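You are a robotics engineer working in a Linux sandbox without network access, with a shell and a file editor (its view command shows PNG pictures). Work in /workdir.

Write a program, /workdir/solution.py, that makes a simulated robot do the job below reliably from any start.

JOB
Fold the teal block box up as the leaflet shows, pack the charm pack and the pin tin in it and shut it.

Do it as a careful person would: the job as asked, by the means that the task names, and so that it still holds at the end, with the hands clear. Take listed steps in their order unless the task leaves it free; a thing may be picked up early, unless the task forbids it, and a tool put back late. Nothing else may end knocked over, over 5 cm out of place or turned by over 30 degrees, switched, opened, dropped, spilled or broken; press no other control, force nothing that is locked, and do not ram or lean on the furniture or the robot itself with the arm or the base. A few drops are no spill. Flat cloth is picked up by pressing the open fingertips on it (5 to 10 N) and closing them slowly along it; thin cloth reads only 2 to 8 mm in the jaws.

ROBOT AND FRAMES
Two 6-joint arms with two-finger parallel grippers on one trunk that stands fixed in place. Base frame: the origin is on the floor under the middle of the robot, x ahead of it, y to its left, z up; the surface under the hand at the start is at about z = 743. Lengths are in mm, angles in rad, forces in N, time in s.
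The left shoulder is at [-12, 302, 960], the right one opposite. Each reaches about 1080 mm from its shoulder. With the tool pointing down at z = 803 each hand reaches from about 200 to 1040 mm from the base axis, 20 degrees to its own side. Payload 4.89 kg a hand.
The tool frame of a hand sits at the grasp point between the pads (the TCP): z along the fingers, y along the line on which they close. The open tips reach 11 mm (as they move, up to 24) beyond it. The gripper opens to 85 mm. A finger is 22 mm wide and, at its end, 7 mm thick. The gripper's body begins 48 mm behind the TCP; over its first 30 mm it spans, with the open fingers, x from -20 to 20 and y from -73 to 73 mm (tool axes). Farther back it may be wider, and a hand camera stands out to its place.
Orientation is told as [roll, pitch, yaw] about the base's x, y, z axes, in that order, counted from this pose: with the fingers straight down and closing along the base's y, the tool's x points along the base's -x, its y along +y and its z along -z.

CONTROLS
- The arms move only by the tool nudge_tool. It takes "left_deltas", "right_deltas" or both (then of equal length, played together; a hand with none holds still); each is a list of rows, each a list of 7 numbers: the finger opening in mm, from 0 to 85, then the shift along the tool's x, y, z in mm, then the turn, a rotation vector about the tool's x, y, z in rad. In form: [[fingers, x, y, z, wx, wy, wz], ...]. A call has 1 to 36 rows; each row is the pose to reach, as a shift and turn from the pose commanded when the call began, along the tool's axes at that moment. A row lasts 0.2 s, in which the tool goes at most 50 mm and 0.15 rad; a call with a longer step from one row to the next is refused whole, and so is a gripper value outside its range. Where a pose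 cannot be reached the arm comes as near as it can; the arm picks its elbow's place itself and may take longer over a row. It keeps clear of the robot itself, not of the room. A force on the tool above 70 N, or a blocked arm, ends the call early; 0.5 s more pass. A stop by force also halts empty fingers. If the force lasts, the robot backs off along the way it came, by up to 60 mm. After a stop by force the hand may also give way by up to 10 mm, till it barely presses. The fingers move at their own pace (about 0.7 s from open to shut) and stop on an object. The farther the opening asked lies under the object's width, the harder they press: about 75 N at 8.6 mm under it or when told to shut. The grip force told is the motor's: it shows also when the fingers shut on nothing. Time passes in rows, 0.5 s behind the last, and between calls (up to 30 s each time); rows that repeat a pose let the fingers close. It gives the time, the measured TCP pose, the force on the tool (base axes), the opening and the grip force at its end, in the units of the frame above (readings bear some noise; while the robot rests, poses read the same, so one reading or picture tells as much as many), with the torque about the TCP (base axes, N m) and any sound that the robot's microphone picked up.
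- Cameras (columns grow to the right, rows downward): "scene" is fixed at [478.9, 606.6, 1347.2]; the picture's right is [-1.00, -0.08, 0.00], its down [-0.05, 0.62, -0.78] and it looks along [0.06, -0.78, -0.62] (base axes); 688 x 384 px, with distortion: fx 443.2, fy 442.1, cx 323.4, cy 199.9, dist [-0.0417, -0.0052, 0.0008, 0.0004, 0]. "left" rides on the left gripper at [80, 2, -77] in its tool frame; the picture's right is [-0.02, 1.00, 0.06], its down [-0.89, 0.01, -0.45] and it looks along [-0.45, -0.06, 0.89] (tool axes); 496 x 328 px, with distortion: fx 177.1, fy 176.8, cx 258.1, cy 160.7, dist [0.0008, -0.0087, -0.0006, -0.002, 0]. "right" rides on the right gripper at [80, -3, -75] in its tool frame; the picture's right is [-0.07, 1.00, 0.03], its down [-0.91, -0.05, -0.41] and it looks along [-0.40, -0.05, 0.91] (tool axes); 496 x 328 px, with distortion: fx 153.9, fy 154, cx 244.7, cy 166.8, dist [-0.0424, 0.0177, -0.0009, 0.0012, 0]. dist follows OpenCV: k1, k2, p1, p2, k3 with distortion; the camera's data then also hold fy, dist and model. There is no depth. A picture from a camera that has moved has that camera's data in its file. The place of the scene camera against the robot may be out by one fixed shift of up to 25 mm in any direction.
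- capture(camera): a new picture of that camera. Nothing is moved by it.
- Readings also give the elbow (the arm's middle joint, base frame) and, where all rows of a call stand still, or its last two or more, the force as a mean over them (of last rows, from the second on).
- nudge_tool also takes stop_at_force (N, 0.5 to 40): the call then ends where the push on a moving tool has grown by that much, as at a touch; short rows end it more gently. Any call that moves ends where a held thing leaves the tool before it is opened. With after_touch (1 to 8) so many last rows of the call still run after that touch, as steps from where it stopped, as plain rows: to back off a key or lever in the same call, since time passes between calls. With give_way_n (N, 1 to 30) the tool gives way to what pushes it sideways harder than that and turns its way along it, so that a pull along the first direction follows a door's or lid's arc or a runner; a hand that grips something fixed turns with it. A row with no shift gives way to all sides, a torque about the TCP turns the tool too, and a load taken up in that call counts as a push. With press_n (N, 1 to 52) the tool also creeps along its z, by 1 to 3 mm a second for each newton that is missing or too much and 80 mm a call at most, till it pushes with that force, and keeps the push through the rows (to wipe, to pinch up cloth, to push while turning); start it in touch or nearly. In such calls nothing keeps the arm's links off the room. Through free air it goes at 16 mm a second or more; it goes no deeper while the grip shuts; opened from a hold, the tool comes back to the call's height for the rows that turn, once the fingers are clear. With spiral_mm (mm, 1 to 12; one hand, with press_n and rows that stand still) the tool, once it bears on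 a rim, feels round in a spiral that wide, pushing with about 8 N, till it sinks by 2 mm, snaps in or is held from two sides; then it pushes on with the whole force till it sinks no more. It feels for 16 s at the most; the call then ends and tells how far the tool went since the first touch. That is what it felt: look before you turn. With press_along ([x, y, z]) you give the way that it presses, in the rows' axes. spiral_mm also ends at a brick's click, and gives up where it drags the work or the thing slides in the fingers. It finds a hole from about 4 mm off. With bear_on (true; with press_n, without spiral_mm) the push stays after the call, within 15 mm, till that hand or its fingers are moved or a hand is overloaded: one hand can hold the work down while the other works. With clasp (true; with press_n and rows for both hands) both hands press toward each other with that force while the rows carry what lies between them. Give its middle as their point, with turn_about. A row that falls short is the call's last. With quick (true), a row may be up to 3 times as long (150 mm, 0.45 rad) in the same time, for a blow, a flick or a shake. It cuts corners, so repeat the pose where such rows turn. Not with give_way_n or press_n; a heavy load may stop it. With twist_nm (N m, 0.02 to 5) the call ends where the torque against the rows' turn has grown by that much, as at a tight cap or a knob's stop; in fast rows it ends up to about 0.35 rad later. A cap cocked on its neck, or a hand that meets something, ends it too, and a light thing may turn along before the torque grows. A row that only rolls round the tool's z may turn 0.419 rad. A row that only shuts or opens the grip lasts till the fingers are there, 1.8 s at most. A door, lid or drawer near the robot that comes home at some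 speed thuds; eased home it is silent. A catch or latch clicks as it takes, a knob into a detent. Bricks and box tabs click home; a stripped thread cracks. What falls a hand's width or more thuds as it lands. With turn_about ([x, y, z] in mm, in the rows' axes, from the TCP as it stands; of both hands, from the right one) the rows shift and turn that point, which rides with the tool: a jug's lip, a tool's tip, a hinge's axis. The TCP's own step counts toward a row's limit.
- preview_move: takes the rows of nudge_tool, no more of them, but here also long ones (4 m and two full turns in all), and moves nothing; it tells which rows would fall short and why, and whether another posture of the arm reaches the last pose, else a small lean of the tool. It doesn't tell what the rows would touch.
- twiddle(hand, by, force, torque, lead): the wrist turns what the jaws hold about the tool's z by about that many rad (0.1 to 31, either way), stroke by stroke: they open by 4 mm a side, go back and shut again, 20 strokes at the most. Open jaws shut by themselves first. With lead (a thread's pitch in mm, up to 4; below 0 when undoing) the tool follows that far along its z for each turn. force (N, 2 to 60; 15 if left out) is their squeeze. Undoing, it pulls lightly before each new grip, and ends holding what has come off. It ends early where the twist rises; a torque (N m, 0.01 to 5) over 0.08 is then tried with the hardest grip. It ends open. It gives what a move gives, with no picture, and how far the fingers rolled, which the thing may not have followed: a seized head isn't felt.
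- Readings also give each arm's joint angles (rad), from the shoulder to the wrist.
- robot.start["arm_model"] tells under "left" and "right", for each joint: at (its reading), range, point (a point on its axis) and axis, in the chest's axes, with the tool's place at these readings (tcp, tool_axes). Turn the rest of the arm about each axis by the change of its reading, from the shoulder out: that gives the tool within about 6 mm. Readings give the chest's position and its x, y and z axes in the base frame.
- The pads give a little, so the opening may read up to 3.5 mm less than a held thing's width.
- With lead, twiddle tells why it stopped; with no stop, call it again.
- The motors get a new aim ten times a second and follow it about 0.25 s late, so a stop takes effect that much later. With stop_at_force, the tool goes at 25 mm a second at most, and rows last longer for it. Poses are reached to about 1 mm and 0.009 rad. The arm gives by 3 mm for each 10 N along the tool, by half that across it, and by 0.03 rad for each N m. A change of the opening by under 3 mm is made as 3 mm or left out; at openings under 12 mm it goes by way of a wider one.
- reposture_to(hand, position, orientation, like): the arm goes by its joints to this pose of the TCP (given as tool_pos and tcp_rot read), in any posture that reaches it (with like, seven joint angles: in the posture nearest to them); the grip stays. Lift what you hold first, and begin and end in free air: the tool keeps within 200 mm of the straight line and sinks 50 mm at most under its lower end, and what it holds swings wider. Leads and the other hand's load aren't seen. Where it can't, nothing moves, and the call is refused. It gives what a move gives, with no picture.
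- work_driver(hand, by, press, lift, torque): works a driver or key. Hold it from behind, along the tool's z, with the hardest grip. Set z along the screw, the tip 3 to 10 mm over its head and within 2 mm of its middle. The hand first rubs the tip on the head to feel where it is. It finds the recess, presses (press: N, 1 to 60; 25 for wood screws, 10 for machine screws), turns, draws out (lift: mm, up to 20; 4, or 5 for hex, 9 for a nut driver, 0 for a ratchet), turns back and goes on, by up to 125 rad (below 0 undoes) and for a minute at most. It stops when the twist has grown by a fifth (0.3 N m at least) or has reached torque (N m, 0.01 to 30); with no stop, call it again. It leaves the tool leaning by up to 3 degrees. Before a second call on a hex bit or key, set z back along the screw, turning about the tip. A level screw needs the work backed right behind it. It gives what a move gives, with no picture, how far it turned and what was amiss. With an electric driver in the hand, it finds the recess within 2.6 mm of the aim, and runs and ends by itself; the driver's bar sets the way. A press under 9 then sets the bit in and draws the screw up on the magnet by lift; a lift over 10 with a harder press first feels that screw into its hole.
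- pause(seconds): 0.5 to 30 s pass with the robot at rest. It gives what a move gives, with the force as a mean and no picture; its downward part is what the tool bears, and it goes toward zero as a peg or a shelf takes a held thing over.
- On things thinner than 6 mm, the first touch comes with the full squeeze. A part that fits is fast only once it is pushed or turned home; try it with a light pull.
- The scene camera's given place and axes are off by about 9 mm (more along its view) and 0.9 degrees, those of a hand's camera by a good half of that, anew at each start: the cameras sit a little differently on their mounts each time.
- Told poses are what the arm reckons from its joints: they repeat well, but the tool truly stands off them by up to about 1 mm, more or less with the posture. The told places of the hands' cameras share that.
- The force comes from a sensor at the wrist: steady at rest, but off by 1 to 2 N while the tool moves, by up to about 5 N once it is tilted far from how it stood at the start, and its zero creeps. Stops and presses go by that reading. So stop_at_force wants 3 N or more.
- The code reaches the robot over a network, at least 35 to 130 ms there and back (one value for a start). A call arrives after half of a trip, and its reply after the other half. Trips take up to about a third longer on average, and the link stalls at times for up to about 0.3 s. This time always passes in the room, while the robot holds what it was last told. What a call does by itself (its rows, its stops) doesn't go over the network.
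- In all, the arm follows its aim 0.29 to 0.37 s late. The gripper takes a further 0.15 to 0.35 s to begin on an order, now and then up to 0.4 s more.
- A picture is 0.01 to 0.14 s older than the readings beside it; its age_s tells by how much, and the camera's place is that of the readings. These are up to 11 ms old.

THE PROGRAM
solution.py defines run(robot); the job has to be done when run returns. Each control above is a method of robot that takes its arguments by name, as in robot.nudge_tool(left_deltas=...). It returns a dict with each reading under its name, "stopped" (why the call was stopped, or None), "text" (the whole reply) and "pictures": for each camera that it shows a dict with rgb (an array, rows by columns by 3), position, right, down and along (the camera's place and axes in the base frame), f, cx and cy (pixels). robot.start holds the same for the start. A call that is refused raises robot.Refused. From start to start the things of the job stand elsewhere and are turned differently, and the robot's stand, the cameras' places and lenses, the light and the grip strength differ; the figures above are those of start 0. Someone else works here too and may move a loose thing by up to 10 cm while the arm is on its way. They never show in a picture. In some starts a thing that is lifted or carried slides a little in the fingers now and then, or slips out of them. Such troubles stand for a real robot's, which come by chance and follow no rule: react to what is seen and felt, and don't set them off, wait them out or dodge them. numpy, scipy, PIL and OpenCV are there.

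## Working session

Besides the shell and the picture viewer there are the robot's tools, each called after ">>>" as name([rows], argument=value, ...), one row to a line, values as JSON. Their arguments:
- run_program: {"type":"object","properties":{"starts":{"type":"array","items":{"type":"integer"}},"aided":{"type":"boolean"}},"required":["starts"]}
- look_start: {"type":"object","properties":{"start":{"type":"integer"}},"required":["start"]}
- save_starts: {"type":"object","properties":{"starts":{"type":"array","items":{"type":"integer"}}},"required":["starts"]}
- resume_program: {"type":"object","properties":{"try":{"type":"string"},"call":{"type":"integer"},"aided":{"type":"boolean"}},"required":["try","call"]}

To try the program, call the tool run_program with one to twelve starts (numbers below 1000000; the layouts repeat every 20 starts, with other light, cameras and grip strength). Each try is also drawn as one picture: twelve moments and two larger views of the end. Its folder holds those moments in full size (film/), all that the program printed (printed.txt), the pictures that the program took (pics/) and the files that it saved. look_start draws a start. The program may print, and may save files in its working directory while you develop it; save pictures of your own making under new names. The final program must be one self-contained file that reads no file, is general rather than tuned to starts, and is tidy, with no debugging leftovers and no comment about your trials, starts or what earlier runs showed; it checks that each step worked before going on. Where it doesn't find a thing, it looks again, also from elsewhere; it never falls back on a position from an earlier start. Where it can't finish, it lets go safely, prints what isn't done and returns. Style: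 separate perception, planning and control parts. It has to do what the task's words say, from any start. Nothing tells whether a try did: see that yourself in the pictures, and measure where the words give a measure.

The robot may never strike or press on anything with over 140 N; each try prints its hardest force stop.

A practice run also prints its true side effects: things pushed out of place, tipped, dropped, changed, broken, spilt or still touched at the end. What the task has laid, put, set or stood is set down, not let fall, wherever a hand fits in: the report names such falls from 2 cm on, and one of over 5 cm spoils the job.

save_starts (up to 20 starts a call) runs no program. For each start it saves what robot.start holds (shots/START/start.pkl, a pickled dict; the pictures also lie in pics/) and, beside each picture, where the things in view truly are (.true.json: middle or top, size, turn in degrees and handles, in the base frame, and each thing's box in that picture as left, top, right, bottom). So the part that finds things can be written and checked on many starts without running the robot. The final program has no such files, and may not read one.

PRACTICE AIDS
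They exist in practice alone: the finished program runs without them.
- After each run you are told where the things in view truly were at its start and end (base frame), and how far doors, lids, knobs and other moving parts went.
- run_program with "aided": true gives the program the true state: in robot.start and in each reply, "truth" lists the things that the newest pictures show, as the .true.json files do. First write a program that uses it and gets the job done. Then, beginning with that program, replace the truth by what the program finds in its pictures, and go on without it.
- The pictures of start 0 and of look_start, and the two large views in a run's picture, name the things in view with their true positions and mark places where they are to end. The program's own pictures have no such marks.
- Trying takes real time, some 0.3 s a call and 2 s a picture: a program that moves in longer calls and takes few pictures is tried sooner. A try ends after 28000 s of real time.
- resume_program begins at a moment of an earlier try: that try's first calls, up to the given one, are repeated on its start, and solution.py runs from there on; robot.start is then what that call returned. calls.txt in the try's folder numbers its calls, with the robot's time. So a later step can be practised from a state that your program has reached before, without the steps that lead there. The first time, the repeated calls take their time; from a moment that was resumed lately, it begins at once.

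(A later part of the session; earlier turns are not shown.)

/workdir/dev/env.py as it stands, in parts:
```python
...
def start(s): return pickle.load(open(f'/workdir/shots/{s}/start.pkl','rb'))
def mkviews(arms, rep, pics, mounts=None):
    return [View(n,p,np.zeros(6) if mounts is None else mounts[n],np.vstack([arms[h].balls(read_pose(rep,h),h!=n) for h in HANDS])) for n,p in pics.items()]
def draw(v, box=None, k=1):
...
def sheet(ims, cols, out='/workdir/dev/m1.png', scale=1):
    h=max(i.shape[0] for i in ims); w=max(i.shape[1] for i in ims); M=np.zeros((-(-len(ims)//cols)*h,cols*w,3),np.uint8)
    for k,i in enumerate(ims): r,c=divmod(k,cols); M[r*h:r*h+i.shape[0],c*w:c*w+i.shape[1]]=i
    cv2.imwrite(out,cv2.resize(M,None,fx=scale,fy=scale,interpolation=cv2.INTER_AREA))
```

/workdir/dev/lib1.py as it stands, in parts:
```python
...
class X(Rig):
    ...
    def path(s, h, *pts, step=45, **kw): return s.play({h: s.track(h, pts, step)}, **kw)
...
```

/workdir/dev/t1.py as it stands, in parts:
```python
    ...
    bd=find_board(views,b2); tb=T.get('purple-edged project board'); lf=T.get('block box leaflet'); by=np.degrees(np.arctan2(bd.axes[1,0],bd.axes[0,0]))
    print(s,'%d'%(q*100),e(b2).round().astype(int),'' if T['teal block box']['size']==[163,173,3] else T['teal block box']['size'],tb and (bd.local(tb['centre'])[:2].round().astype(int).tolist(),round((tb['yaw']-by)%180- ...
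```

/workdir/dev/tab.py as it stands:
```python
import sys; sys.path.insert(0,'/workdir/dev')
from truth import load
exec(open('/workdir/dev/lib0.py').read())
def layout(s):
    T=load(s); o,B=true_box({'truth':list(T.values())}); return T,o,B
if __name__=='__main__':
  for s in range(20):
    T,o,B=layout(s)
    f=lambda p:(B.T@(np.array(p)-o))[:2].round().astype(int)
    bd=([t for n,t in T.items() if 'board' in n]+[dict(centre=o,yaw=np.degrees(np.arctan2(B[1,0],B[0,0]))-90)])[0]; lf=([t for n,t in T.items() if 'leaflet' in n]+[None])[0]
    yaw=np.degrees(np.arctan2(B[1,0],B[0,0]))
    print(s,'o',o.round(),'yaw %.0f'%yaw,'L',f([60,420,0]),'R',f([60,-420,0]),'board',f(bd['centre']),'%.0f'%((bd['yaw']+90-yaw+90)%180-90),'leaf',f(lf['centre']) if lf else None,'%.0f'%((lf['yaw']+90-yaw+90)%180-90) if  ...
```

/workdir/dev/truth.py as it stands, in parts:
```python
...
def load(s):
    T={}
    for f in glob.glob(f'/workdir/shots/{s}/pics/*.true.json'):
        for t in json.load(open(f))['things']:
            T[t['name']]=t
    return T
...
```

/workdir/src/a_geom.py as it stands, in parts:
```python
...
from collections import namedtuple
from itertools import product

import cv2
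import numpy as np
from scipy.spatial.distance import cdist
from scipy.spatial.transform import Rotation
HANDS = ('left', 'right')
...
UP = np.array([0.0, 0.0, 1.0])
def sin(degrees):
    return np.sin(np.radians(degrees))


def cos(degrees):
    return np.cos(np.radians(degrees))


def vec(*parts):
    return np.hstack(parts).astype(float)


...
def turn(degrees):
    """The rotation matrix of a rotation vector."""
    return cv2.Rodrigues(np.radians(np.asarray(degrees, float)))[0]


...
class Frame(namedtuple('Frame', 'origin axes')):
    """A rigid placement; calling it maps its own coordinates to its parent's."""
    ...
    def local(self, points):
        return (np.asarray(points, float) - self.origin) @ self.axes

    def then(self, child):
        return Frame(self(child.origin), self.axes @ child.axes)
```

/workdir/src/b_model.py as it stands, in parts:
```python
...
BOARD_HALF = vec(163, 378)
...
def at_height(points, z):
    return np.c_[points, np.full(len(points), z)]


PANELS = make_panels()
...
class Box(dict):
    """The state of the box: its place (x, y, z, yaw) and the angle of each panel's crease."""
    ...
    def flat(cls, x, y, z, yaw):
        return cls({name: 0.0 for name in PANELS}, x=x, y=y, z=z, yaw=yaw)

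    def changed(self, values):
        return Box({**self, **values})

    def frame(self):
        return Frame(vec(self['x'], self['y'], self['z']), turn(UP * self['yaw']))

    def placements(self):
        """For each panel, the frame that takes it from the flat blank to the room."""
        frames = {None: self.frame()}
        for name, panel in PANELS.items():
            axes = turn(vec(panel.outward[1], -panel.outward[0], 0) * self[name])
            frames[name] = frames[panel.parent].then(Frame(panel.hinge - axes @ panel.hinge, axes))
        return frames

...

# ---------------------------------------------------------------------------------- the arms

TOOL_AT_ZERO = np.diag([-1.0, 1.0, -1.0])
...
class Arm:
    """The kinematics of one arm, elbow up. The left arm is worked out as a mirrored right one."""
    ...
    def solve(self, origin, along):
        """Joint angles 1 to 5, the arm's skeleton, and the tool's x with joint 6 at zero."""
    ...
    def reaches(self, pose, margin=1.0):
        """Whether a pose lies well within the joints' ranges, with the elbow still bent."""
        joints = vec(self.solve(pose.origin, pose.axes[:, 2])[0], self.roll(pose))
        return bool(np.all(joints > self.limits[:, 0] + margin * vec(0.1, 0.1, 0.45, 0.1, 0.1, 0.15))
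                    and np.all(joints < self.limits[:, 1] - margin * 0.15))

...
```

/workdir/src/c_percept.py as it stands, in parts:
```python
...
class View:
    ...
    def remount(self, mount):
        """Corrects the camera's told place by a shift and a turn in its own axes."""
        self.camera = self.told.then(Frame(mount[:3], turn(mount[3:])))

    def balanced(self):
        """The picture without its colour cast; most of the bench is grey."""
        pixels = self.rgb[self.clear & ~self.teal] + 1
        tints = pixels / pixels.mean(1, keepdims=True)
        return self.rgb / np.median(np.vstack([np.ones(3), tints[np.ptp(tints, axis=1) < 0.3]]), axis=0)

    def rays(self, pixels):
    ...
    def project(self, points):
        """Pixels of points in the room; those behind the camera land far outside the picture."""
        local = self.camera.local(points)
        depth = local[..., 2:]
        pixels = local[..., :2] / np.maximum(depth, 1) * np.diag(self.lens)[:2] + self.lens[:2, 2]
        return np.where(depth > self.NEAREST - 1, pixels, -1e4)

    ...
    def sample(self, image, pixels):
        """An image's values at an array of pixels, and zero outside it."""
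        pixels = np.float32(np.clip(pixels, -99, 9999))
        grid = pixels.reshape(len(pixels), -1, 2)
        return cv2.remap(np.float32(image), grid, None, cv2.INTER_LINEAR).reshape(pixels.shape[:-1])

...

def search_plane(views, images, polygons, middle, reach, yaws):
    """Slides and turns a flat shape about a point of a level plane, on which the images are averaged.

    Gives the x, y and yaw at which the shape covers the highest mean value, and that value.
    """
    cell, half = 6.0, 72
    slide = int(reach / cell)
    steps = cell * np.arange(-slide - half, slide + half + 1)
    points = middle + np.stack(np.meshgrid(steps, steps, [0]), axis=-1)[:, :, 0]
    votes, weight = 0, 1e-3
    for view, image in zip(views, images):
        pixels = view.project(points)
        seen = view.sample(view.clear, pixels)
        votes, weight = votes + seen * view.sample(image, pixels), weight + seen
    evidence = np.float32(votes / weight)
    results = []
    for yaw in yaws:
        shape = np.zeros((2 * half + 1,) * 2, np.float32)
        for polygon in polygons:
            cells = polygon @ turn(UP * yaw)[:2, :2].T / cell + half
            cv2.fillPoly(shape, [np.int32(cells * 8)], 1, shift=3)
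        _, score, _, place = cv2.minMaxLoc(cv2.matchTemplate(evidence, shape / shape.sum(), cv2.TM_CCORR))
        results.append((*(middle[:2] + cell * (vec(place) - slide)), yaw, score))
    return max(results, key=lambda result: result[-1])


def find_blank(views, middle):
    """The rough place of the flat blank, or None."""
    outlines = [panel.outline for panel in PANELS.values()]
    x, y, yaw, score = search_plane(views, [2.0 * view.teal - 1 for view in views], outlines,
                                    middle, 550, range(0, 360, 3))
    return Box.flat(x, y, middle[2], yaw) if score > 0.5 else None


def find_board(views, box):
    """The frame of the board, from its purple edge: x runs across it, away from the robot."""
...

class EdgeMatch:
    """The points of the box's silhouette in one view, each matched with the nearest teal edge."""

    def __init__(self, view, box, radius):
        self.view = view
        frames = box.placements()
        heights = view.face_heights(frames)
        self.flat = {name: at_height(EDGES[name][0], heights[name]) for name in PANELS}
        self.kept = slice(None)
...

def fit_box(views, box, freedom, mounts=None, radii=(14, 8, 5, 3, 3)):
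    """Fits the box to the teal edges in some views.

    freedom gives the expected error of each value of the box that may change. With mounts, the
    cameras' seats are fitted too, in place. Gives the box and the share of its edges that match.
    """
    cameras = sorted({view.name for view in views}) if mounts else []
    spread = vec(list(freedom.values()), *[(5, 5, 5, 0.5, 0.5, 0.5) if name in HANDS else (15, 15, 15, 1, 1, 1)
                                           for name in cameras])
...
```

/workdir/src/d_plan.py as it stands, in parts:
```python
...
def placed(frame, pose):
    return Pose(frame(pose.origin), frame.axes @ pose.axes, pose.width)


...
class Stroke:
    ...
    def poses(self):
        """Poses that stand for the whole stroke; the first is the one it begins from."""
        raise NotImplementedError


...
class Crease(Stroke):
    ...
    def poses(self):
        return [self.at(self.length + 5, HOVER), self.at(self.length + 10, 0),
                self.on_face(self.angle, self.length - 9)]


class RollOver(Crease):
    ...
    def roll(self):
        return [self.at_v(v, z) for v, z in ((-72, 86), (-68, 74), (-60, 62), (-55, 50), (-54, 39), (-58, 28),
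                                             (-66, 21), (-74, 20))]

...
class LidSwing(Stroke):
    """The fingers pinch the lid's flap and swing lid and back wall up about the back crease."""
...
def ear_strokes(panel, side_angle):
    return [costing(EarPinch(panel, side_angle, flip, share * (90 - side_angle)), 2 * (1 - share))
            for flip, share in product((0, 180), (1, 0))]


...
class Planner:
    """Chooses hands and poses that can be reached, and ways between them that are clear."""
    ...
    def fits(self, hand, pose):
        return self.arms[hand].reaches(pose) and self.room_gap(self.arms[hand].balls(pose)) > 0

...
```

```bash
cd /workdir && cat >> dev/env.py <<'E'
import os
def setup(s):
    f=f'/workdir/dev/cache_{s}.pkl'; d=start(s); arms={h:Arm(d,h) for h in HANDS}
    if not os.path.exists(f):
        views=mkviews(arms,d,d['pictures']); b=find_blank(views,vec(600,0,750)); mounts={n:np.zeros(6) for n in d['pictures']}
        box,q=fit_box(views,b,dict(x=20,y=20,z=10,yaw=5),mounts,(25,18,12,8,5,3,3)); pickle.dump((dict(box),tuple(find_board(views,box))),open(f,'wb'))
    box,bd=pickle.load(open(f,'rb'))
    return d,arms,Box(box),Planner(arms,Frame(*bd))
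def why(arms,box,strokes):
    for st in strokes:
        for h in HANDS:
            a=arms[h]; J=np.array([vec(a.solve(p.origin,p.axes[:,2])[0],a.roll(p)) for p in [placed(box.frame(),q) for q in st.poses()]])
            print('  ',h[0],'%.1f'%st.cost,'ok' if all(a.reaches(placed(box.frame(),q)) for q in st.poses()) else '--','q3 %.2f..%.2f q4 %.2f..%.2f q5 %.2f..%.2f q6'%(J[:,2].min(),J[:,2].max(),J[:,3].min(),J[:,3].max(),J[:,4].min(),J[:,4].max()),J[:,5].round(2).tolist())
E
cat > dev/t4.py <<'E'
exec(open('/workdir/dev/env.py').read())
for s in (4,5,10,13,19):
    d,arms,box,P=setup(s); print(s); why(arms,box,ear_strokes(('ear',1,-1),80))
d,arms,box,P=setup(12); print(12); why(arms,box,ear_strokes(('ear',-1,-1),80))
for s in (5,7,8,9):
    d,arms,box,P=setup(s); print(s); why(arms,box,[LidSwing(40,f) for f in(0,180)])
E
python3 dev/t4.py
```

```text
4
   l 0.0 -- q3 0.00..0.44 q4 1.23..1.54 q5 1.48..1.48 q6 [-2.11, -2.12, -2.13, -2.09, -2.08]
   r 0.0 -- q3 0.00..0.59 q4 1.20..1.59 q5 1.55..1.56 q6 [-1.51, -1.51, -1.47, -1.43, -1.43]
   l 2.0 -- q3 0.00..0.75 q4 1.42..1.86 q5 1.57..1.57 q6 [-2.14, -2.15, -2.17, -2.12, -2.12]
   r 2.0 -- q3 0.15..0.91 q4 1.49..1.94 q5 1.57..1.57 q6 [-1.5, -1.5, -1.47, -1.42, -1.42]
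   l 0.0 -- q3 0.00..0.44 q4 1.23..1.54 q5 1.48..1.48 q6 [1.03, 1.03, 1.01, 1.05, 1.06]
   r 0.0 -- q3 0.00..0.59 q4 1.20..1.59 q5 1.55..1.56 q6 [1.63, 1.63, 1.67, 1.71, 1.71]
   l 2.0 -- q3 0.00..0.75 q4 1.42..1.86 q5 1.57..1.57 q6 [1.0, 0.99, 0.98, 1.02, 1.03]
   r 2.0 -- q3 0.15..0.91 q4 1.49..1.94 q5 1.57..1.57 q6 [1.64, 1.64, 1.68, 1.72, 1.72]
5
   l 0.0 -- q3 0.00..0.00 q4 1.22..1.33 q5 1.48..1.49 q6 [-2.07, -2.08, -2.09, -2.05, -2.04]
   r 0.0 -- q3 0.00..0.59 q4 1.19..1.58 q5 1.54..1.56 q6 [-1.49, -1.49, -1.45, -1.4, -1.41]
   l 2.0 -- q3 0.00..0.39 q4 1.38..1.67 q5 1.57..1.57 q6 [-2.1, -2.11, -2.12, -2.08, -2.07]
   r 2.0 -- q3 0.16..0.91 q4 1.48..1.93 q5 1.57..1.57 q6 [-1.48, -1.48, -1.44, -1.39, -1.39]
   l 0.0 -- q3 0.00..0.00 q4 1.22..1.33 q5 1.48..1.49 q6 [1.07, 1.07, 1.05, 1.09, 1.1]
   r 0.0 -- q3 0.00..0.59 q4 1.19..1.58 q5 1.54..1.56 q6 [1.65, 1.66, 1.69, 1.74, 1.74]
   l 2.0 -- q3 0.00..0.39 q4 1.38..1.67 q5 1.57..1.57 q6 [1.04, 1.04, 1.02, 1.06, 1.07]
   r 2.0 -- q3 0.16..0.91 q4 1.48..1.93 q5 1.57..1.57 q6 [1.66, 1.66, 1.7, 1.75, 1.75]
10
   l 0.0 -- q3 0.00..0.96 q4 1.25..1.81 q5 1.45..1.46 q6 [-2.29, -2.3, -2.33, -2.3, -2.29]
   r 0.0 -- q3 0.00..0.00 q4 1.22..1.31 q5 1.59..1.60 q6 [-1.73, -1.73, -1.72, -1.68, -1.68]
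   l 2.0 -- q3 0.33..1.11 q4 1.56..2.02 q5 1.57..1.57 q6 [-2.34, -2.34, -2.38, -2.34, -2.33]
   r 2.0 -- q3 0.00..0.00 q4 1.40..1.49 q5 1.57..1.57 q6 [-1.74, -1.74, -1.73, -1.69, -1.69]
   l 0.0 -- q3 0.00..0.96 q4 1.25..1.81 q5 1.45..1.46 q6 [0.85, 0.84, 0.81, 0.85, 0.86]
   r 0.0 -- q3 0.00..0.00 q4 1.22..1.31 q5 1.59..1.60 q6 [1.41, 1.41, 1.42, 1.46, 1.46]
   l 2.0 -- q3 0.33..1.11 q4 1.56..2.02 q5 1.57..1.57 q6 [0.81, 0.8, 0.76, 0.8, 0.81]
   r 2.0 -- q3 0.00..0.00 q4 1.40..1.49 q5 1.57..1.57 q6 [1.4, 1.4, 1.41, 1.45, 1.46]
13
   l 0.0 -- q3 0.00..0.76 q4 1.26..1.70 q5 1.45..1.46 q6 [-2.29, -2.29, -2.32, -2.29, -2.28]
   r 0.0 -- q3 0.00..0.00 q4 1.21..1.30 q5 1.59..1.60 q6 [-1.71, -1.71, -1.7, -1.65, -1.65]
   l 2.0 -- q3 0.00..0.94 q4 1.39..1.94 q5 1.57..1.57 q6 [-2.33, -2.34, -2.37, -2.33, -2.32]
   r 2.0 -- q3 0.00..0.00 q4 1.39..1.48 q5 1.57..1.57 q6 [-1.72, -1.72, -1.7, -1.66, -1.66]
   l 0.0 -- q3 0.00..0.76 q4 1.26..1.70 q5 1.45..1.46 q6 [0.86, 0.85, 0.82, 0.85, 0.86]
   r 0.0 -- q3 0.00..0.00 q4 1.21..1.30 q5 1.59..1.60 q6 [1.43, 1.43, 1.45, 1.49, 1.49]
   l 2.0 -- q3 0.00..0.94 q4 1.39..1.94 q5 1.57..1.57 q6 [0.82, 0.81, 0.77, 0.81, 0.82]
   r 2.0 -- q3 0.00..0.00 q4 1.39..1.48 q5 1.57..1.57 q6 [1.42, 1.42, 1.44, 1.48, 1.48]
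19
   l 0.0 -- q3 0.00..0.58 q4 1.24..1.59 q5 1.52..1.52 q6 [-1.88, -1.89, -1.88, -1.84, -1.83]
   r 0.0 -- q3 0.00..0.65 q4 1.22..1.63 q5 1.50..1.52 q6 [-1.27, -1.27, -1.21, -1.17, -1.18]
   l 2.0 -- q3 0.00..0.88 q4 1.41..1.93 q5 1.57..1.57 q6 [-1.9, -1.91, -1.9, -1.86, -1.85]
   r 2.0 -- q3 0.43..0.92 q4 1.63..1.94 q5 1.57..1.57 q6 [-1.25, -1.24, -1.19, -1.14, -1.15]
   l 0.0 -- q3 0.00..0.58 q4 1.24..1.59 q5 1.52..1.52 q6 [1.26, 1.25, 1.26, 1.3, 1.31]
   r 0.0 -- q3 0.00..0.65 q4 1.22..1.63 q5 1.50..1.52 q6 [1.87, 1.88, 1.93, 1.97, 1.97]
   l 2.0 -- q3 0.00..0.88 q4 1.41..1.93 q5 1.57..1.57 q6 [1.24, 1.23, 1.24, 1.29, 1.29]
   r 2.0 -- q3 0.43..0.92 q4 1.63..1.94 q5 1.57..1.57 q6 [1.89, 1.9, 1.95, 2.0, 1.99]
12
   l 0.0 ok q3 1.61..1.83 q4 2.24..2.48 q5 1.73..1.74 q6 [-2.84, -2.82, -2.71, -2.68, -2.7]
   r 0.0 -- q3 2.51..2.83 q4 2.53..3.05 q5 1.60..1.63 q6 [-1.4, -1.41, -1.36, -1.23, -1.22]
   l 2.0 ok q3 1.59..1.78 q4 2.17..2.36 q5 1.57..1.57 q6 [-2.78, -2.76, -2.65, -2.62, -2.64]
   r 2.0 -- q3 2.41..2.71 q4 2.32..2.72 q5 1.57..1.57 q6 [-1.42, -1.43, -1.38, -1.27, -1.26]
   l 0.0 ok q3 1.61..1.83 q4 2.24..2.48 q5 1.73..1.74 q6 [0.3, 0.32, 0.44, 0.46, 0.44]
   r 0.0 -- q3 2.51..2.83 q4 2.53..3.05 q5 1.60..1.63 q6 [1.75, 1.74, 1.79, 1.91, 1.93]
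   l 2.0 ok q3 1.59..1.78 q4 2.17..2.36 q5 1.57..1.57 q6 [0.36, 0.38, 0.49, 0.52, 0.5]
   r 2.0 -- q3 2.41..2.71 q4 2.32..2.72 q5 1.57..1.57 q6 [1.72, 1.71, 1.76, 1.88, 1.89]
5
   l 0.0 -- q3 0.46..1.75 q4 1.20..2.29 q5 0.89..1.96 q6 [-2.84, -2.84, -2.9, 3.02, 2.65, 2.53]
   r 0.0 -- q3 0.00..1.03 q4 0.92..1.83 q5 1.14..2.07 q6 [-2.27, -2.27, -2.28, -2.57, -2.8, -2.94]
   l 0.0 -- q3 0.46..1.75 q4 1.20..2.29 q5 0.89..1.96 q6 [0.3, 0.3, 0.25, -0.12, -0.49, -0.61]
   r 0.0 -- q3 0.00..1.03 q4 0.92..1.83 q5 1.14..2.07 q6 [0.88, 0.88, 0.86, 0.57, 0.34, 0.2]
7
   l 0.0 -- q3 1.09..2.90 q4 1.30..3.44 q5 0.87..1.78 q6 [3.14, 3.14, 2.97, 2.41, 2.06, 1.99]
   r 0.0 -- q3 0.00..0.28 q4 1.06..1.48 q5 1.15..2.25 q6 [-2.85, -2.85, -2.88, 3.13, 2.82, 2.7]
   l 0.0 -- q3 1.09..2.90 q4 1.30..3.44 q5 0.87..1.78 q6 [-0.0, -0.0, -0.17, -0.74, -1.09, -1.15]
   r 0.0 -- q3 0.00..0.28 q4 1.06..1.48 q5 1.15..2.25 q6 [0.3, 0.3, 0.26, -0.02, -0.32, -0.44]
8
   l 0.0 -- q3 0.00..1.66 q4 0.83..2.15 q5 1.15..1.99 q6 [-1.02, -1.02, -1.01, -0.73, -0.49, -0.32]
   r 0.0 -- q3 0.00..1.36 q4 1.02..2.05 q5 0.89..1.98 q6 [-0.34, -0.34, -0.3, 0.04, 0.38, 0.49]
   l 0.0 -- q3 0.00..1.66 q4 0.83..2.15 q5 1.15..1.99 q6 [2.12, 2.12, 2.13, 2.41, 2.65, 2.82]
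   r 0.0 -- q3 0.00..1.36 q4 1.02..2.05 q5 0.89..1.98 q6 [2.8, 2.8, 2.85, -3.11, -2.77, -2.65]
9
   l 0.0 -- q3 1.40..2.90 q4 1.44..2.81 q5 0.91..1.83 q6 [-2.6, -2.6, -2.75, 2.67, 2.18, 2.09]
   r 0.0 -- q3 0.00..1.88 q4 0.84..2.17 q5 1.14..2.03 q6 [-2.17, -2.17, -2.19, -2.51, -2.84, -3.04]
   l 0.0 -- q3 1.40..2.90 q4 1.44..2.81 q5 0.91..1.83 q6 [0.54, 0.54, 0.39, -0.47, -0.96, -1.05]
   r 0.0 -- q3 0.00..1.88 q4 0.84..2.17 q5 1.14..2.03 q6 [0.97, 0.97, 0.95, 0.63, 0.31, 0.1]
```

```bash
cd /workdir
cat > dev/t5.py <<'E'
exec(open('/workdir/dev/env.py').read())
ims=[]
for s in list(range(20))+list(range(100,120)):
    d,arms,box,P=setup(s); T,o,B=layout(s); views=mkviews(arms,d,d['pictures'])
    for n in ('charm pack','pin tin'):
        if n not in T: continue
        c=vec(T[n]['centre']); best=None
        for v in views:
            p=v.project(c); sc=v.camera.local(c)[2]/v.lens[0,0]
            if 20<p[0]<v.shape[1]-20 and 20<p[1]<v.shape[0]-20 and v.clear[int(p[1]),int(p[0])] and (best is None or sc<best[0]): best=(sc,v,p)
        if best:
            sc,v,p=best; r=int(60/sc); im=cv2.getRectSubPix(np.uint8(np.clip(v.rgb,0,255)),(2*r,2*r),tuple(map(float,p)))[...,::-1]
            im=cv2.resize(im,(120,120),interpolation=cv2.INTER_CUBIC); cv2.putText(im,str(s),(2,12),0,.4,(0,0,255)); ims.append(im)
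sheet(ims,12)
E
python3 dev/t5.py
```

```text
(no output)
```

View /workdir/dev/m1.png

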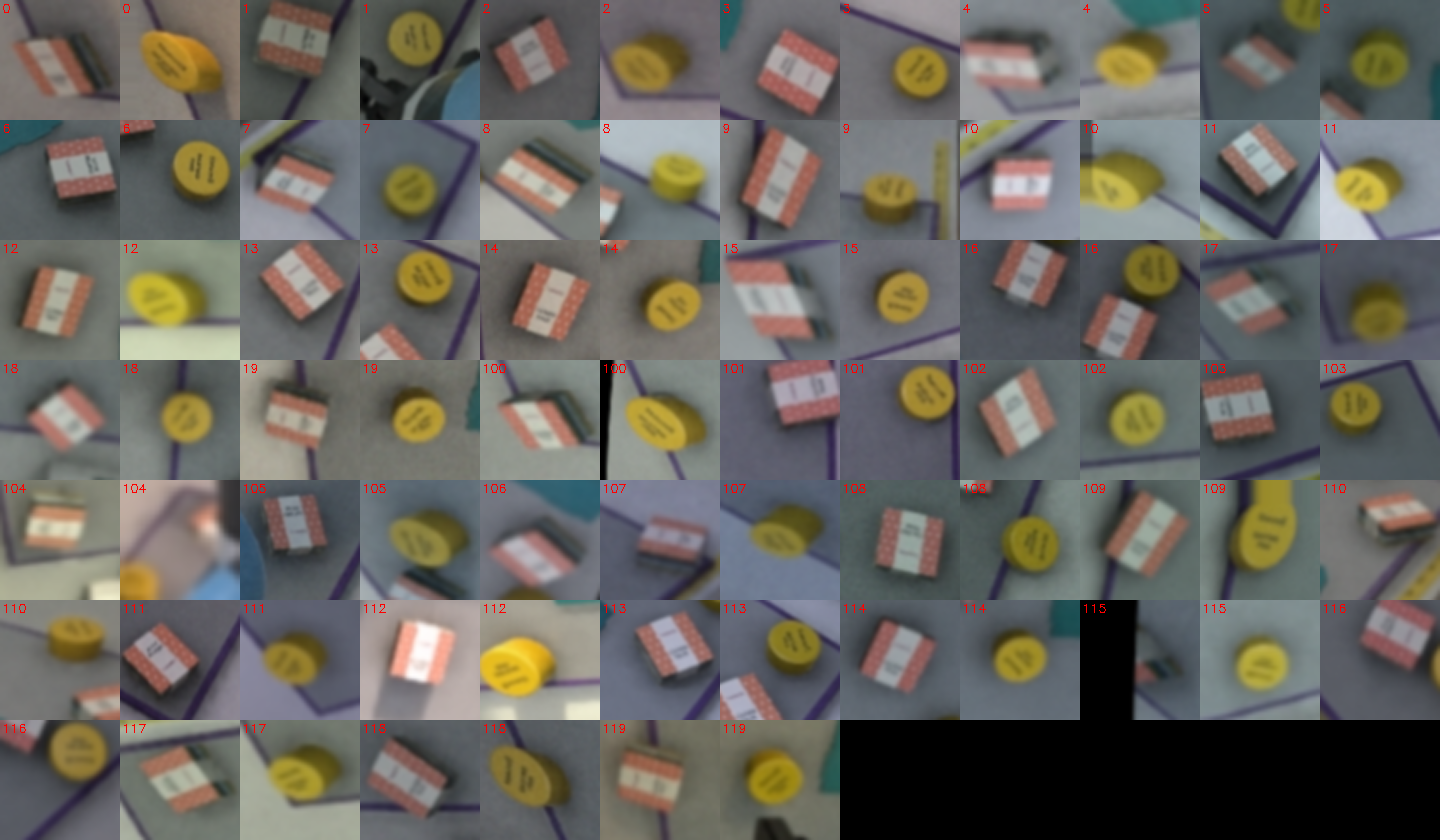

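```bash
cd /workdir && python3 - <<'E'
p='src/c_percept.py'; s=open(p).read()
a=s.index('def search_plane'); b=s.index('class EdgeMatch')
s=s[:a]+'''def search_plane(views, images, shape, middle, reach, yaws, cell):
    """Slides and turns a flat shape about a point of a level plane, on which the images are averaged.

    The shape is a list of (polygon, sign), painted in turn. Its score is the mean value under its
    positive part less that under its negative part. Gives the best x, y, yaw and score.
    """
    half = int(max(np.linalg.norm(polygon, axis=1).max() for polygon, _ in shape) / cell) + 2
    slide = int(reach / cell)
    steps = cell * np.arange(-slide - half, slide + half + 1)
    points = middle + np.stack(np.meshgrid(steps, steps, [0]), axis=-1)[:, :, 0]
    votes, weight = 0, 1e-3
    for view, image in zip(views, images):
        pixels = view.project(points)
        seen = view.sample(view.clear, pixels)
        votes, weight = votes + seen * view.sample(image, pixels), weight + seen
    evidence = cv2.GaussianBlur(np.float32(votes / weight), (0, 0), 2.5 / cell)
    results = []
    for yaw in yaws:
        signs = np.zeros((2 * half + 1,) * 2, np.float32)
        for polygon, sign in shape:
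            cells = polygon @ turn(UP * yaw)[:2, :2].T / cell + half
            cv2.fillPoly(signs, [np.int32(np.round(cells * 8))], sign, shift=3)
        kernel = np.float32((signs > 0) / np.sum(signs > 0) - (signs < 0) / max(1, np.sum(signs < 0)))
        _, score, _, place = cv2.minMaxLoc(cv2.matchTemplate(evidence, kernel, cv2.TM_CCORR))
        results.append((*(middle[:2] + cell * (vec(place) - slide)), yaw, score))
    return max(results, key=lambda result: result[-1])


def find_box(views, box, reach, yaws):
    """The rough place of the box in its present shape, or None."""
    frames = box.changed({'x': 0, 'y': 0, 'yaw': 0}).placements()
    shape = [(frames[name](at_height(panel.outline, 0))[:, :2], 1) for name, panel in PANELS.items()]
    x, y, yaw, score = search_plane(views, [2.0 * view.teal - 1 for view in views], shape,
                                    box.frame().origin, reach, yaws, 6.0)
    return box.changed({'x': x, 'y': y, 'yaw': yaw}) if score > 0.5 else None


def find_board(views, box):
    """The frame of the board, from its purple edge: x runs across it, away from the robot."""
    purple = [(blue > 1.2 * green + 3) & (red > 1.03 * green) for red, green, blue in (view.colours for view in views)]
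    rim = [(SQUARE * BOARD_HALF, 1), (SQUARE * (BOARD_HALF - 12), 0)]
    x, y, yaw, score = search_plane(views, purple, rim, box.frame().origin, 180, box['yaw'] + np.arange(-45, 46), 6.0)
    if score < 0.1:
        x, y, yaw = box['x'], box['y'], box['yaw']
    return Frame(vec(x, y, box['z']), turn(UP * (yaw if cos(yaw) > 0 else yaw + 180)))


def item_pixels(view, kind):
    red, green, blue = view.colours
    if kind is TIN:
        return (green > 1.7 * blue + 4) & (red > 0.95 * green) & (red < 1.55 * green)
    return (red > 1.18 * green + 3) & (green < 1.35 * blue) & (blue < 1.15 * green)


def item_shape(kind):
    """The coloured part of an item's top, and its surround."""
    if kind is TIN:
        return [(CIRCLE * 0.8 * kind.size, -1), (CIRCLE * 0.5 * kind.size, 1)]
    return [(SQUARE * 0.72 * kind.size, -1), (SQUARE * 0.5 * kind.size, 1), (SQUARE * (0.19, 0.55) * kind.size, -1)]


def find_item(views, kind, middle, reach):
    """An item that lies within reach of a point of the board's plane, or None."""
    images, shape = [item_pixels(view, kind) for view in views], item_shape(kind)
    z = middle[2] + kind.height * (0.55 if kind is TIN else 1)
    x, y, yaw, _ = search_plane(views, images, shape, vec(middle[:2], z), reach,
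                                [0] if kind is TIN else range(0, 180, 12), 4.0)
    sightings = []
    for view, image in zip(views, images):
        *place, score = search_plane([view], [image], shape, vec(x, y, z), 20,
                                     [0] if kind is TIN else yaw + np.arange(-14, 15, 2), 1.5)
        ray = vec(x, y, z) - view.camera.origin
        blur = ray @ ray / max(1, -ray[2]) / view.lens[0, 0]
        sightings += [(blur - 6 * score, place)] * (score > 0.42)
    if not sightings:
        return None
    x, y, yaw = min(sightings)[1]
    return Item(kind, vec(x, y, middle[2]), yaw)


'''+s[b:]
a=s.index('def fit_box')
s=s[:a]+'''Mounts = namedtuple('Mounts', 'values spread')
Fit = namedtuple('Fit', 'box mounts match')

TOLD_MOUNTS = Mounts(np.zeros((3, 6)), np.diag(np.repeat((5, 0.5, 5, 0.5, 15, 1), 3)))


def fit_box(views, box, freedom, mounts, radii=(14, 8, 5, 3, 3)):
    """Fits the box, and the cameras' seats on their mounts, to the teal edges in some views.

    freedom gives the expected error of each value of the box that may change, and the columns of
    the mounts' spread are their independent errors. The match is the share of edges that fit.
    """
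    count = len(freedom)
    prior = vec([box[key] for key in freedom], mounts.values.ravel())
    spread = block_diag(np.diag(list(freedom.values())), mounts.spread)

    def apply(offset):
        values = prior + spread @ offset
        seats = values[count:].reshape(-1, 6)
        for view in views:
            view.remount(seats[CAMERAS.index(view.name)])
        return box.changed(dict(zip(freedom, values))), seats

    def errors(offset):
        frames = apply(offset)[0].placements()
        return np.hstack([match.errors(frames) for match in matches])

    offset, identity = np.zeros(len(prior)), np.eye(len(prior))
    for radius in radii:
        state = apply(offset)[0]
        matches = [EdgeMatch(view, state, radius) for view in views]
        residual = errors(offset)
        slopes = np.column_stack([(errors(offset + 0.01 * row) - residual) / 0.01 for row in identity])
        step = np.zeros(len(prior))
        for _ in range(6):
            weights = 0.25 / (1 + ((residual + slopes @ step) / (0.5 * radius)) ** 2)
            certainty = slopes.T * weights @ slopes + identity
            step = -np.linalg.solve(certainty, slopes.T * weights @ residual + offset)
        offset = offset + step
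    match = np.count_nonzero(np.abs(errors(offset)) < 2.5) / max(40, sum(match.expected for match in matches))
    variance = (spread @ np.linalg.solve(certainty, spread.T))[count:, count:] + (0.12 * TOLD_MOUNTS.spread) ** 2
    state, seats = apply(offset)
    return Fit(state, Mounts(seats, np.linalg.cholesky(variance)), match)


'''
s=s.replace('''    def balanced(self):
        """The picture without its colour cast; most of the bench is grey."""
        pixels = self.rgb[self.clear & ~self.teal] + 1
        tints = pixels / pixels.mean(1, keepdims=True)
        return self.rgb / np.median(np.vstack([np.ones(3), tints[np.ptp(tints, axis=1) < 0.3]]), axis=0)
''','''    @cached_property
    def colours(self):
        """Red, green and blue without the picture's colour cast; most of the bench is grey."""
        pixels = self.rgb[self.clear & ~self.teal] + 1
        tints = pixels / pixels.mean(1, keepdims=True)
        return cv2.split(self.rgb / np.median(np.vstack([np.ones(3), tints[np.ptp(tints, axis=1) < 0.3]]), axis=0))
''')
open(p,'w').write(s)
p='src/a_geom.py'; s=open(p).read()
s=s.replace("from itertools import product\n","from functools import cached_property\nfrom itertools import product\n").replace("from scipy.spatial.distance","from scipy.linalg import block_diag\nfrom scipy.spatial.distance")
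s=s.replace("OTHER =","CAMERAS = HANDS + ('scene',)\nOTHER =")
s=s.replace('''        return Frame(self(child.origin), self.axes @ child.axes)

''','''        return Frame(self(child.origin), self.axes @ child.axes)


SQUARE = np.array([(1.0, 1.0), (1.0, -1.0), (-1.0, -1.0), (-1.0, 1.0)])
CIRCLE = np.array([(cos(angle), sin(angle)) for angle in range(0, 360, 15)])

''')
open(p,'w').write(s)
p='src/b_model.py'; s=open(p).read()
s=s.replace('''# ---------------------------------------------------------------------------------- the arms
''','''# ---------------------------------------------------------------------------------- the items

Kind = namedtuple('Kind', 'name size height')
PACK, TIN = Kind('charm pack', 57.0, 21.0), Kind('pin tin', 52.0, 24.0)


class Item(namedtuple('Item', 'kind foot yaw')):
    """A thing to be packed, with the middle of its underside in the room."""

    def balls(self):
        radius = self.kind.height / 2
        rim = CIRCLE if self.kind is TIN else CIRCLE / np.abs(CIRCLE).max(1, keepdims=True)
        centres = at_height(rim * (self.kind.size / 2 + 2 - radius), radius)
        return at_height(Frame(self.foot, turn(UP * self.yaw))(centres), radius)


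# ---------------------------------------------------------------------------------- the arms
''')
open(p,'w').write(s)
p='dev/env.py'; s=open(p).read()
s=s.replace("np.zeros(6) if mounts is None else mounts[n]","np.zeros(6) if mounts is None else mounts.values[CAMERAS.index(n)]")
a=s.index("        views=mkviews(arms,d,d['pictures']); b=find_blank"); b=s.index("    box,bd=pickle")
s=s[:a]+"        views,fit=startfit(arms,d); pickle.dump((dict(fit.box),tuple(find_board(views,fit.box))),open(f,'wb'))\n"+s[b:]
s+='''def startfit(arms,d):
    views=mkviews(arms,d,d['pictures']); b=find_box(views,Box.flat(600,0,750,0),550,range(0,360,3))
    return views,fit_box(views,b,dict(x=20,y=20,z=10,yaw=5),TOLD_MOUNTS,(25,18,12,8,5,3,3))
'''
open(p,'w').write(s)
E
cat > dev/t5.py <<'E'
exec(open('/workdir/dev/env.py').read())
for s in list(range(20))+list(range(100,120)):
    d=start(s); arms={h:Arm(d,h) for h in HANDS}; T,o,B=layout(s); views,fit=startfit(arms,d); bd=find_board(views,fit.box); out=[]
    t0=time.time()
    for k in (PACK,TIN):
        it=find_item(views,k,bd.origin,480); t=T.get(k.name)
        out.append('%s %s'%(k.name[:5],'none' if it is None else '??' if t is None else '%s %.0f'%((it.foot[:2]-t['centre'][:2]).round(),(it.yaw-t['yaw']+45)%90-45 if k is PACK else 0))+('' if t else ' (unseen)'))
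    tb=[t for n,t in T.items() if 'board' in n]
    print(s,(fit.box.frame().origin-o).round(),'%.2f'%fit.match,(bd.origin[:2]-tb[0]['centre'][:2]).round() if tb else '',*out,'%.2f'%(time.time()-t0))
E
python3 --version; python3 dev/t5.py
```

```text
Python 3.13.15
0 [ 4.  6. -1.] 1.00 [3. 1.] charm [5. 2.] 0 pin t [5. 2.] 0 0.07
1 [ 4. -3. -3.] 1.00 [ 2. -5.] charm [ 6. -5.] -2 pin t [ 5. -6.] 0 0.07
2 [ 3.  2. -0.] 0.99 [1. 0.] charm [-0. -1.] -1 pin t [-1. -6.] 0 0.07
3 [ 2.  2. -1.] 1.00 [1. 4.] charm [3. 0.] 0 pin t [8. 1.] 0 0.07
4 [-4. -2.  2.] 1.00 [-7. -4.] charm [-4. -2.] 5 pin t [ 2. -1.] 0 0.07
5 [ 7. -1. -2.] 1.00 [ 4. -4.] charm [ 5. -4.] -1 pin t [12. -3.] 0 0.07
6 [ 1.  2. -3.] 1.00  charm [3. 3.] -2 pin t [5. 5.] 0 0.07
7 [ 0. -2.  3.] 1.00 [-3. -5.] charm [-0. -5.] 1 pin t [ 4. -2.] 0 0.07
8 [-4.  4.  1.] 1.00 [-5.  8.] charm [-6.  5.] -1 pin t [-7.  7.] 0 0.07
9 [ 1. -2.  2.] 1.00 [-1. -2.] charm [ 2. -5.] -2 pin t [  3. -11.] 0 0.07
10 [0. 2. 1.] 1.00 [-3.  4.] charm [-1. -1.] -2 pin t [ 4. -1.] 0 0.07
11 [ 0. -2.  4.] 1.00 [-1. -5.] charm [ 0. -3.] -2 pin t [ 4. -3.] 0 0.07
12 [ 2. -5. -4.] 1.00 [  5. -13.] charm [ 1. -6.] -2 pin t [  5. -10.] 0 0.07
13 [4. 1. 2.] 1.00 [ 5. -1.] charm [5. 0.] 1 pin t [8. 1.] 0 0.07
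14 [2. 2. 2.] 1.00 [5. 2.] charm [ 2. -0.] 2 pin t [5. 2.] 0 0.08
15 [ 1. -2. -2.] 0.99 [ 4. -2.] charm [0. 1.] 1 pin t [ 4. -1.] 0 0.07
16 [ 4.  1. -5.] 0.99 [4. 2.] charm [ 4. -0.] 1 pin t [ 6. -2.] 0 0.07
17 [ 2. -2.  4.] 0.99 [-1. -2.] charm [ 1. -5.] -3 pin t [13. -4.] 0 0.07
18 [-2.  3. -5.] 0.99 [-1.  5.] charm [-2. -2.] 0 pin t [-1. -0.] 0 0.08
19 [ 1.  0. -6.] 1.00 [-2. -4.] charm [ 1. -4.] -6 pin t [ 2. -3.] 0 0.08
100 [ 4. -1. -4.] 1.00 [ 3. -5.] charm [ 5. -4.] 0 pin t [ 6. -5.] 0 0.08
101 [ 4.  2. -1.] 1.00 [ 2. -1.] charm [5. 1.] -2 pin t [4. 0.] 0 0.07
102 [ 0. -2. -0.] 1.00 [-2. -3.] charm [-2. -5.] -1 pin t [ 2. -5.] 0 0.08
103 [ 1.  0. -3.] 1.00 [-1.  2.] charm [1. 0.] 0 pin t [ 5. -0.] 0 0.07
104 [-2.  3. -5.] 0.98 [-5.  7.] charm [-5.  0.] -5 pin t [-3.  1.] 0 0.08
105 [ 5.  3. -5.] 1.00 [2. 0.] charm [6. 1.] -1 pin t [8. 1.] 0 0.07
106 [ 1.  5. -2.] 1.00  charm [3. 7.] -2 pin t [-16.  22.] 0 0.07
107 [-1.  6. -1.] 1.00 [-4.  9.] charm [-0.  2.] -1 pin t [7. 4.] 0 0.07
108 [ 2. -4.  2.] 1.00 [ 1. -6.] charm [ 2. -2.] -1 pin t [ 4. -3.] 0 0.07
109 [-3.  2.  2.] 1.00 [-5.  3.] charm [-4.  1.] -2 pin t [-3. -1.] 0 0.08
110 [-2.  3.  6.] 1.00 [-10.   4.] charm [-0. -1.] -4 pin t [ 6. -0.] 0 0.07
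111 [-2. -1. -3.] 1.00 [-3. -4.] charm [-3. -2.] 0 pin t [ 3. -2.] 0 0.08
112 [-2. -3. -1.] 1.00 [-0. -5.] charm [-3. -6.] -2 pin t [ 0. -6.] 0 0.08
113 [2. 1. 2.] 1.00 [ 3. -1.] charm [2. 0.] 1 pin t [6. 4.] 0 0.08
114 [-2. -3. -5.] 1.00 [ 0. -3.] charm [-2. -6.] 2 pin t [ 2. -3.] 0 0.07
115 [-0.  0.  3.] 0.99 [-4. -6.] charm [-3. -5.] 1 pin t [ 3. -3.] 0 0.07
116 [ 6.  4. -3.] 1.00 [6. 6.] charm [7. 2.] -1 pin t [7. 2.] 0 0.08
117 [ 4. -2. -7.] 1.00 [ 1. -2.] charm [ 3. -5.] -3 pin t [11. -4.] 0 0.07
118 [-2. -3.  0.] 1.00 [-1. -7.] charm [-2. -5.] 0 pin t [ 0. -6.] 0 0.08
119 [-1. -7.  0.] 1.00 [ -3. -12.] charm [ -1. -12.] -10 pin t [ 3. -7.] 0 0.07
```

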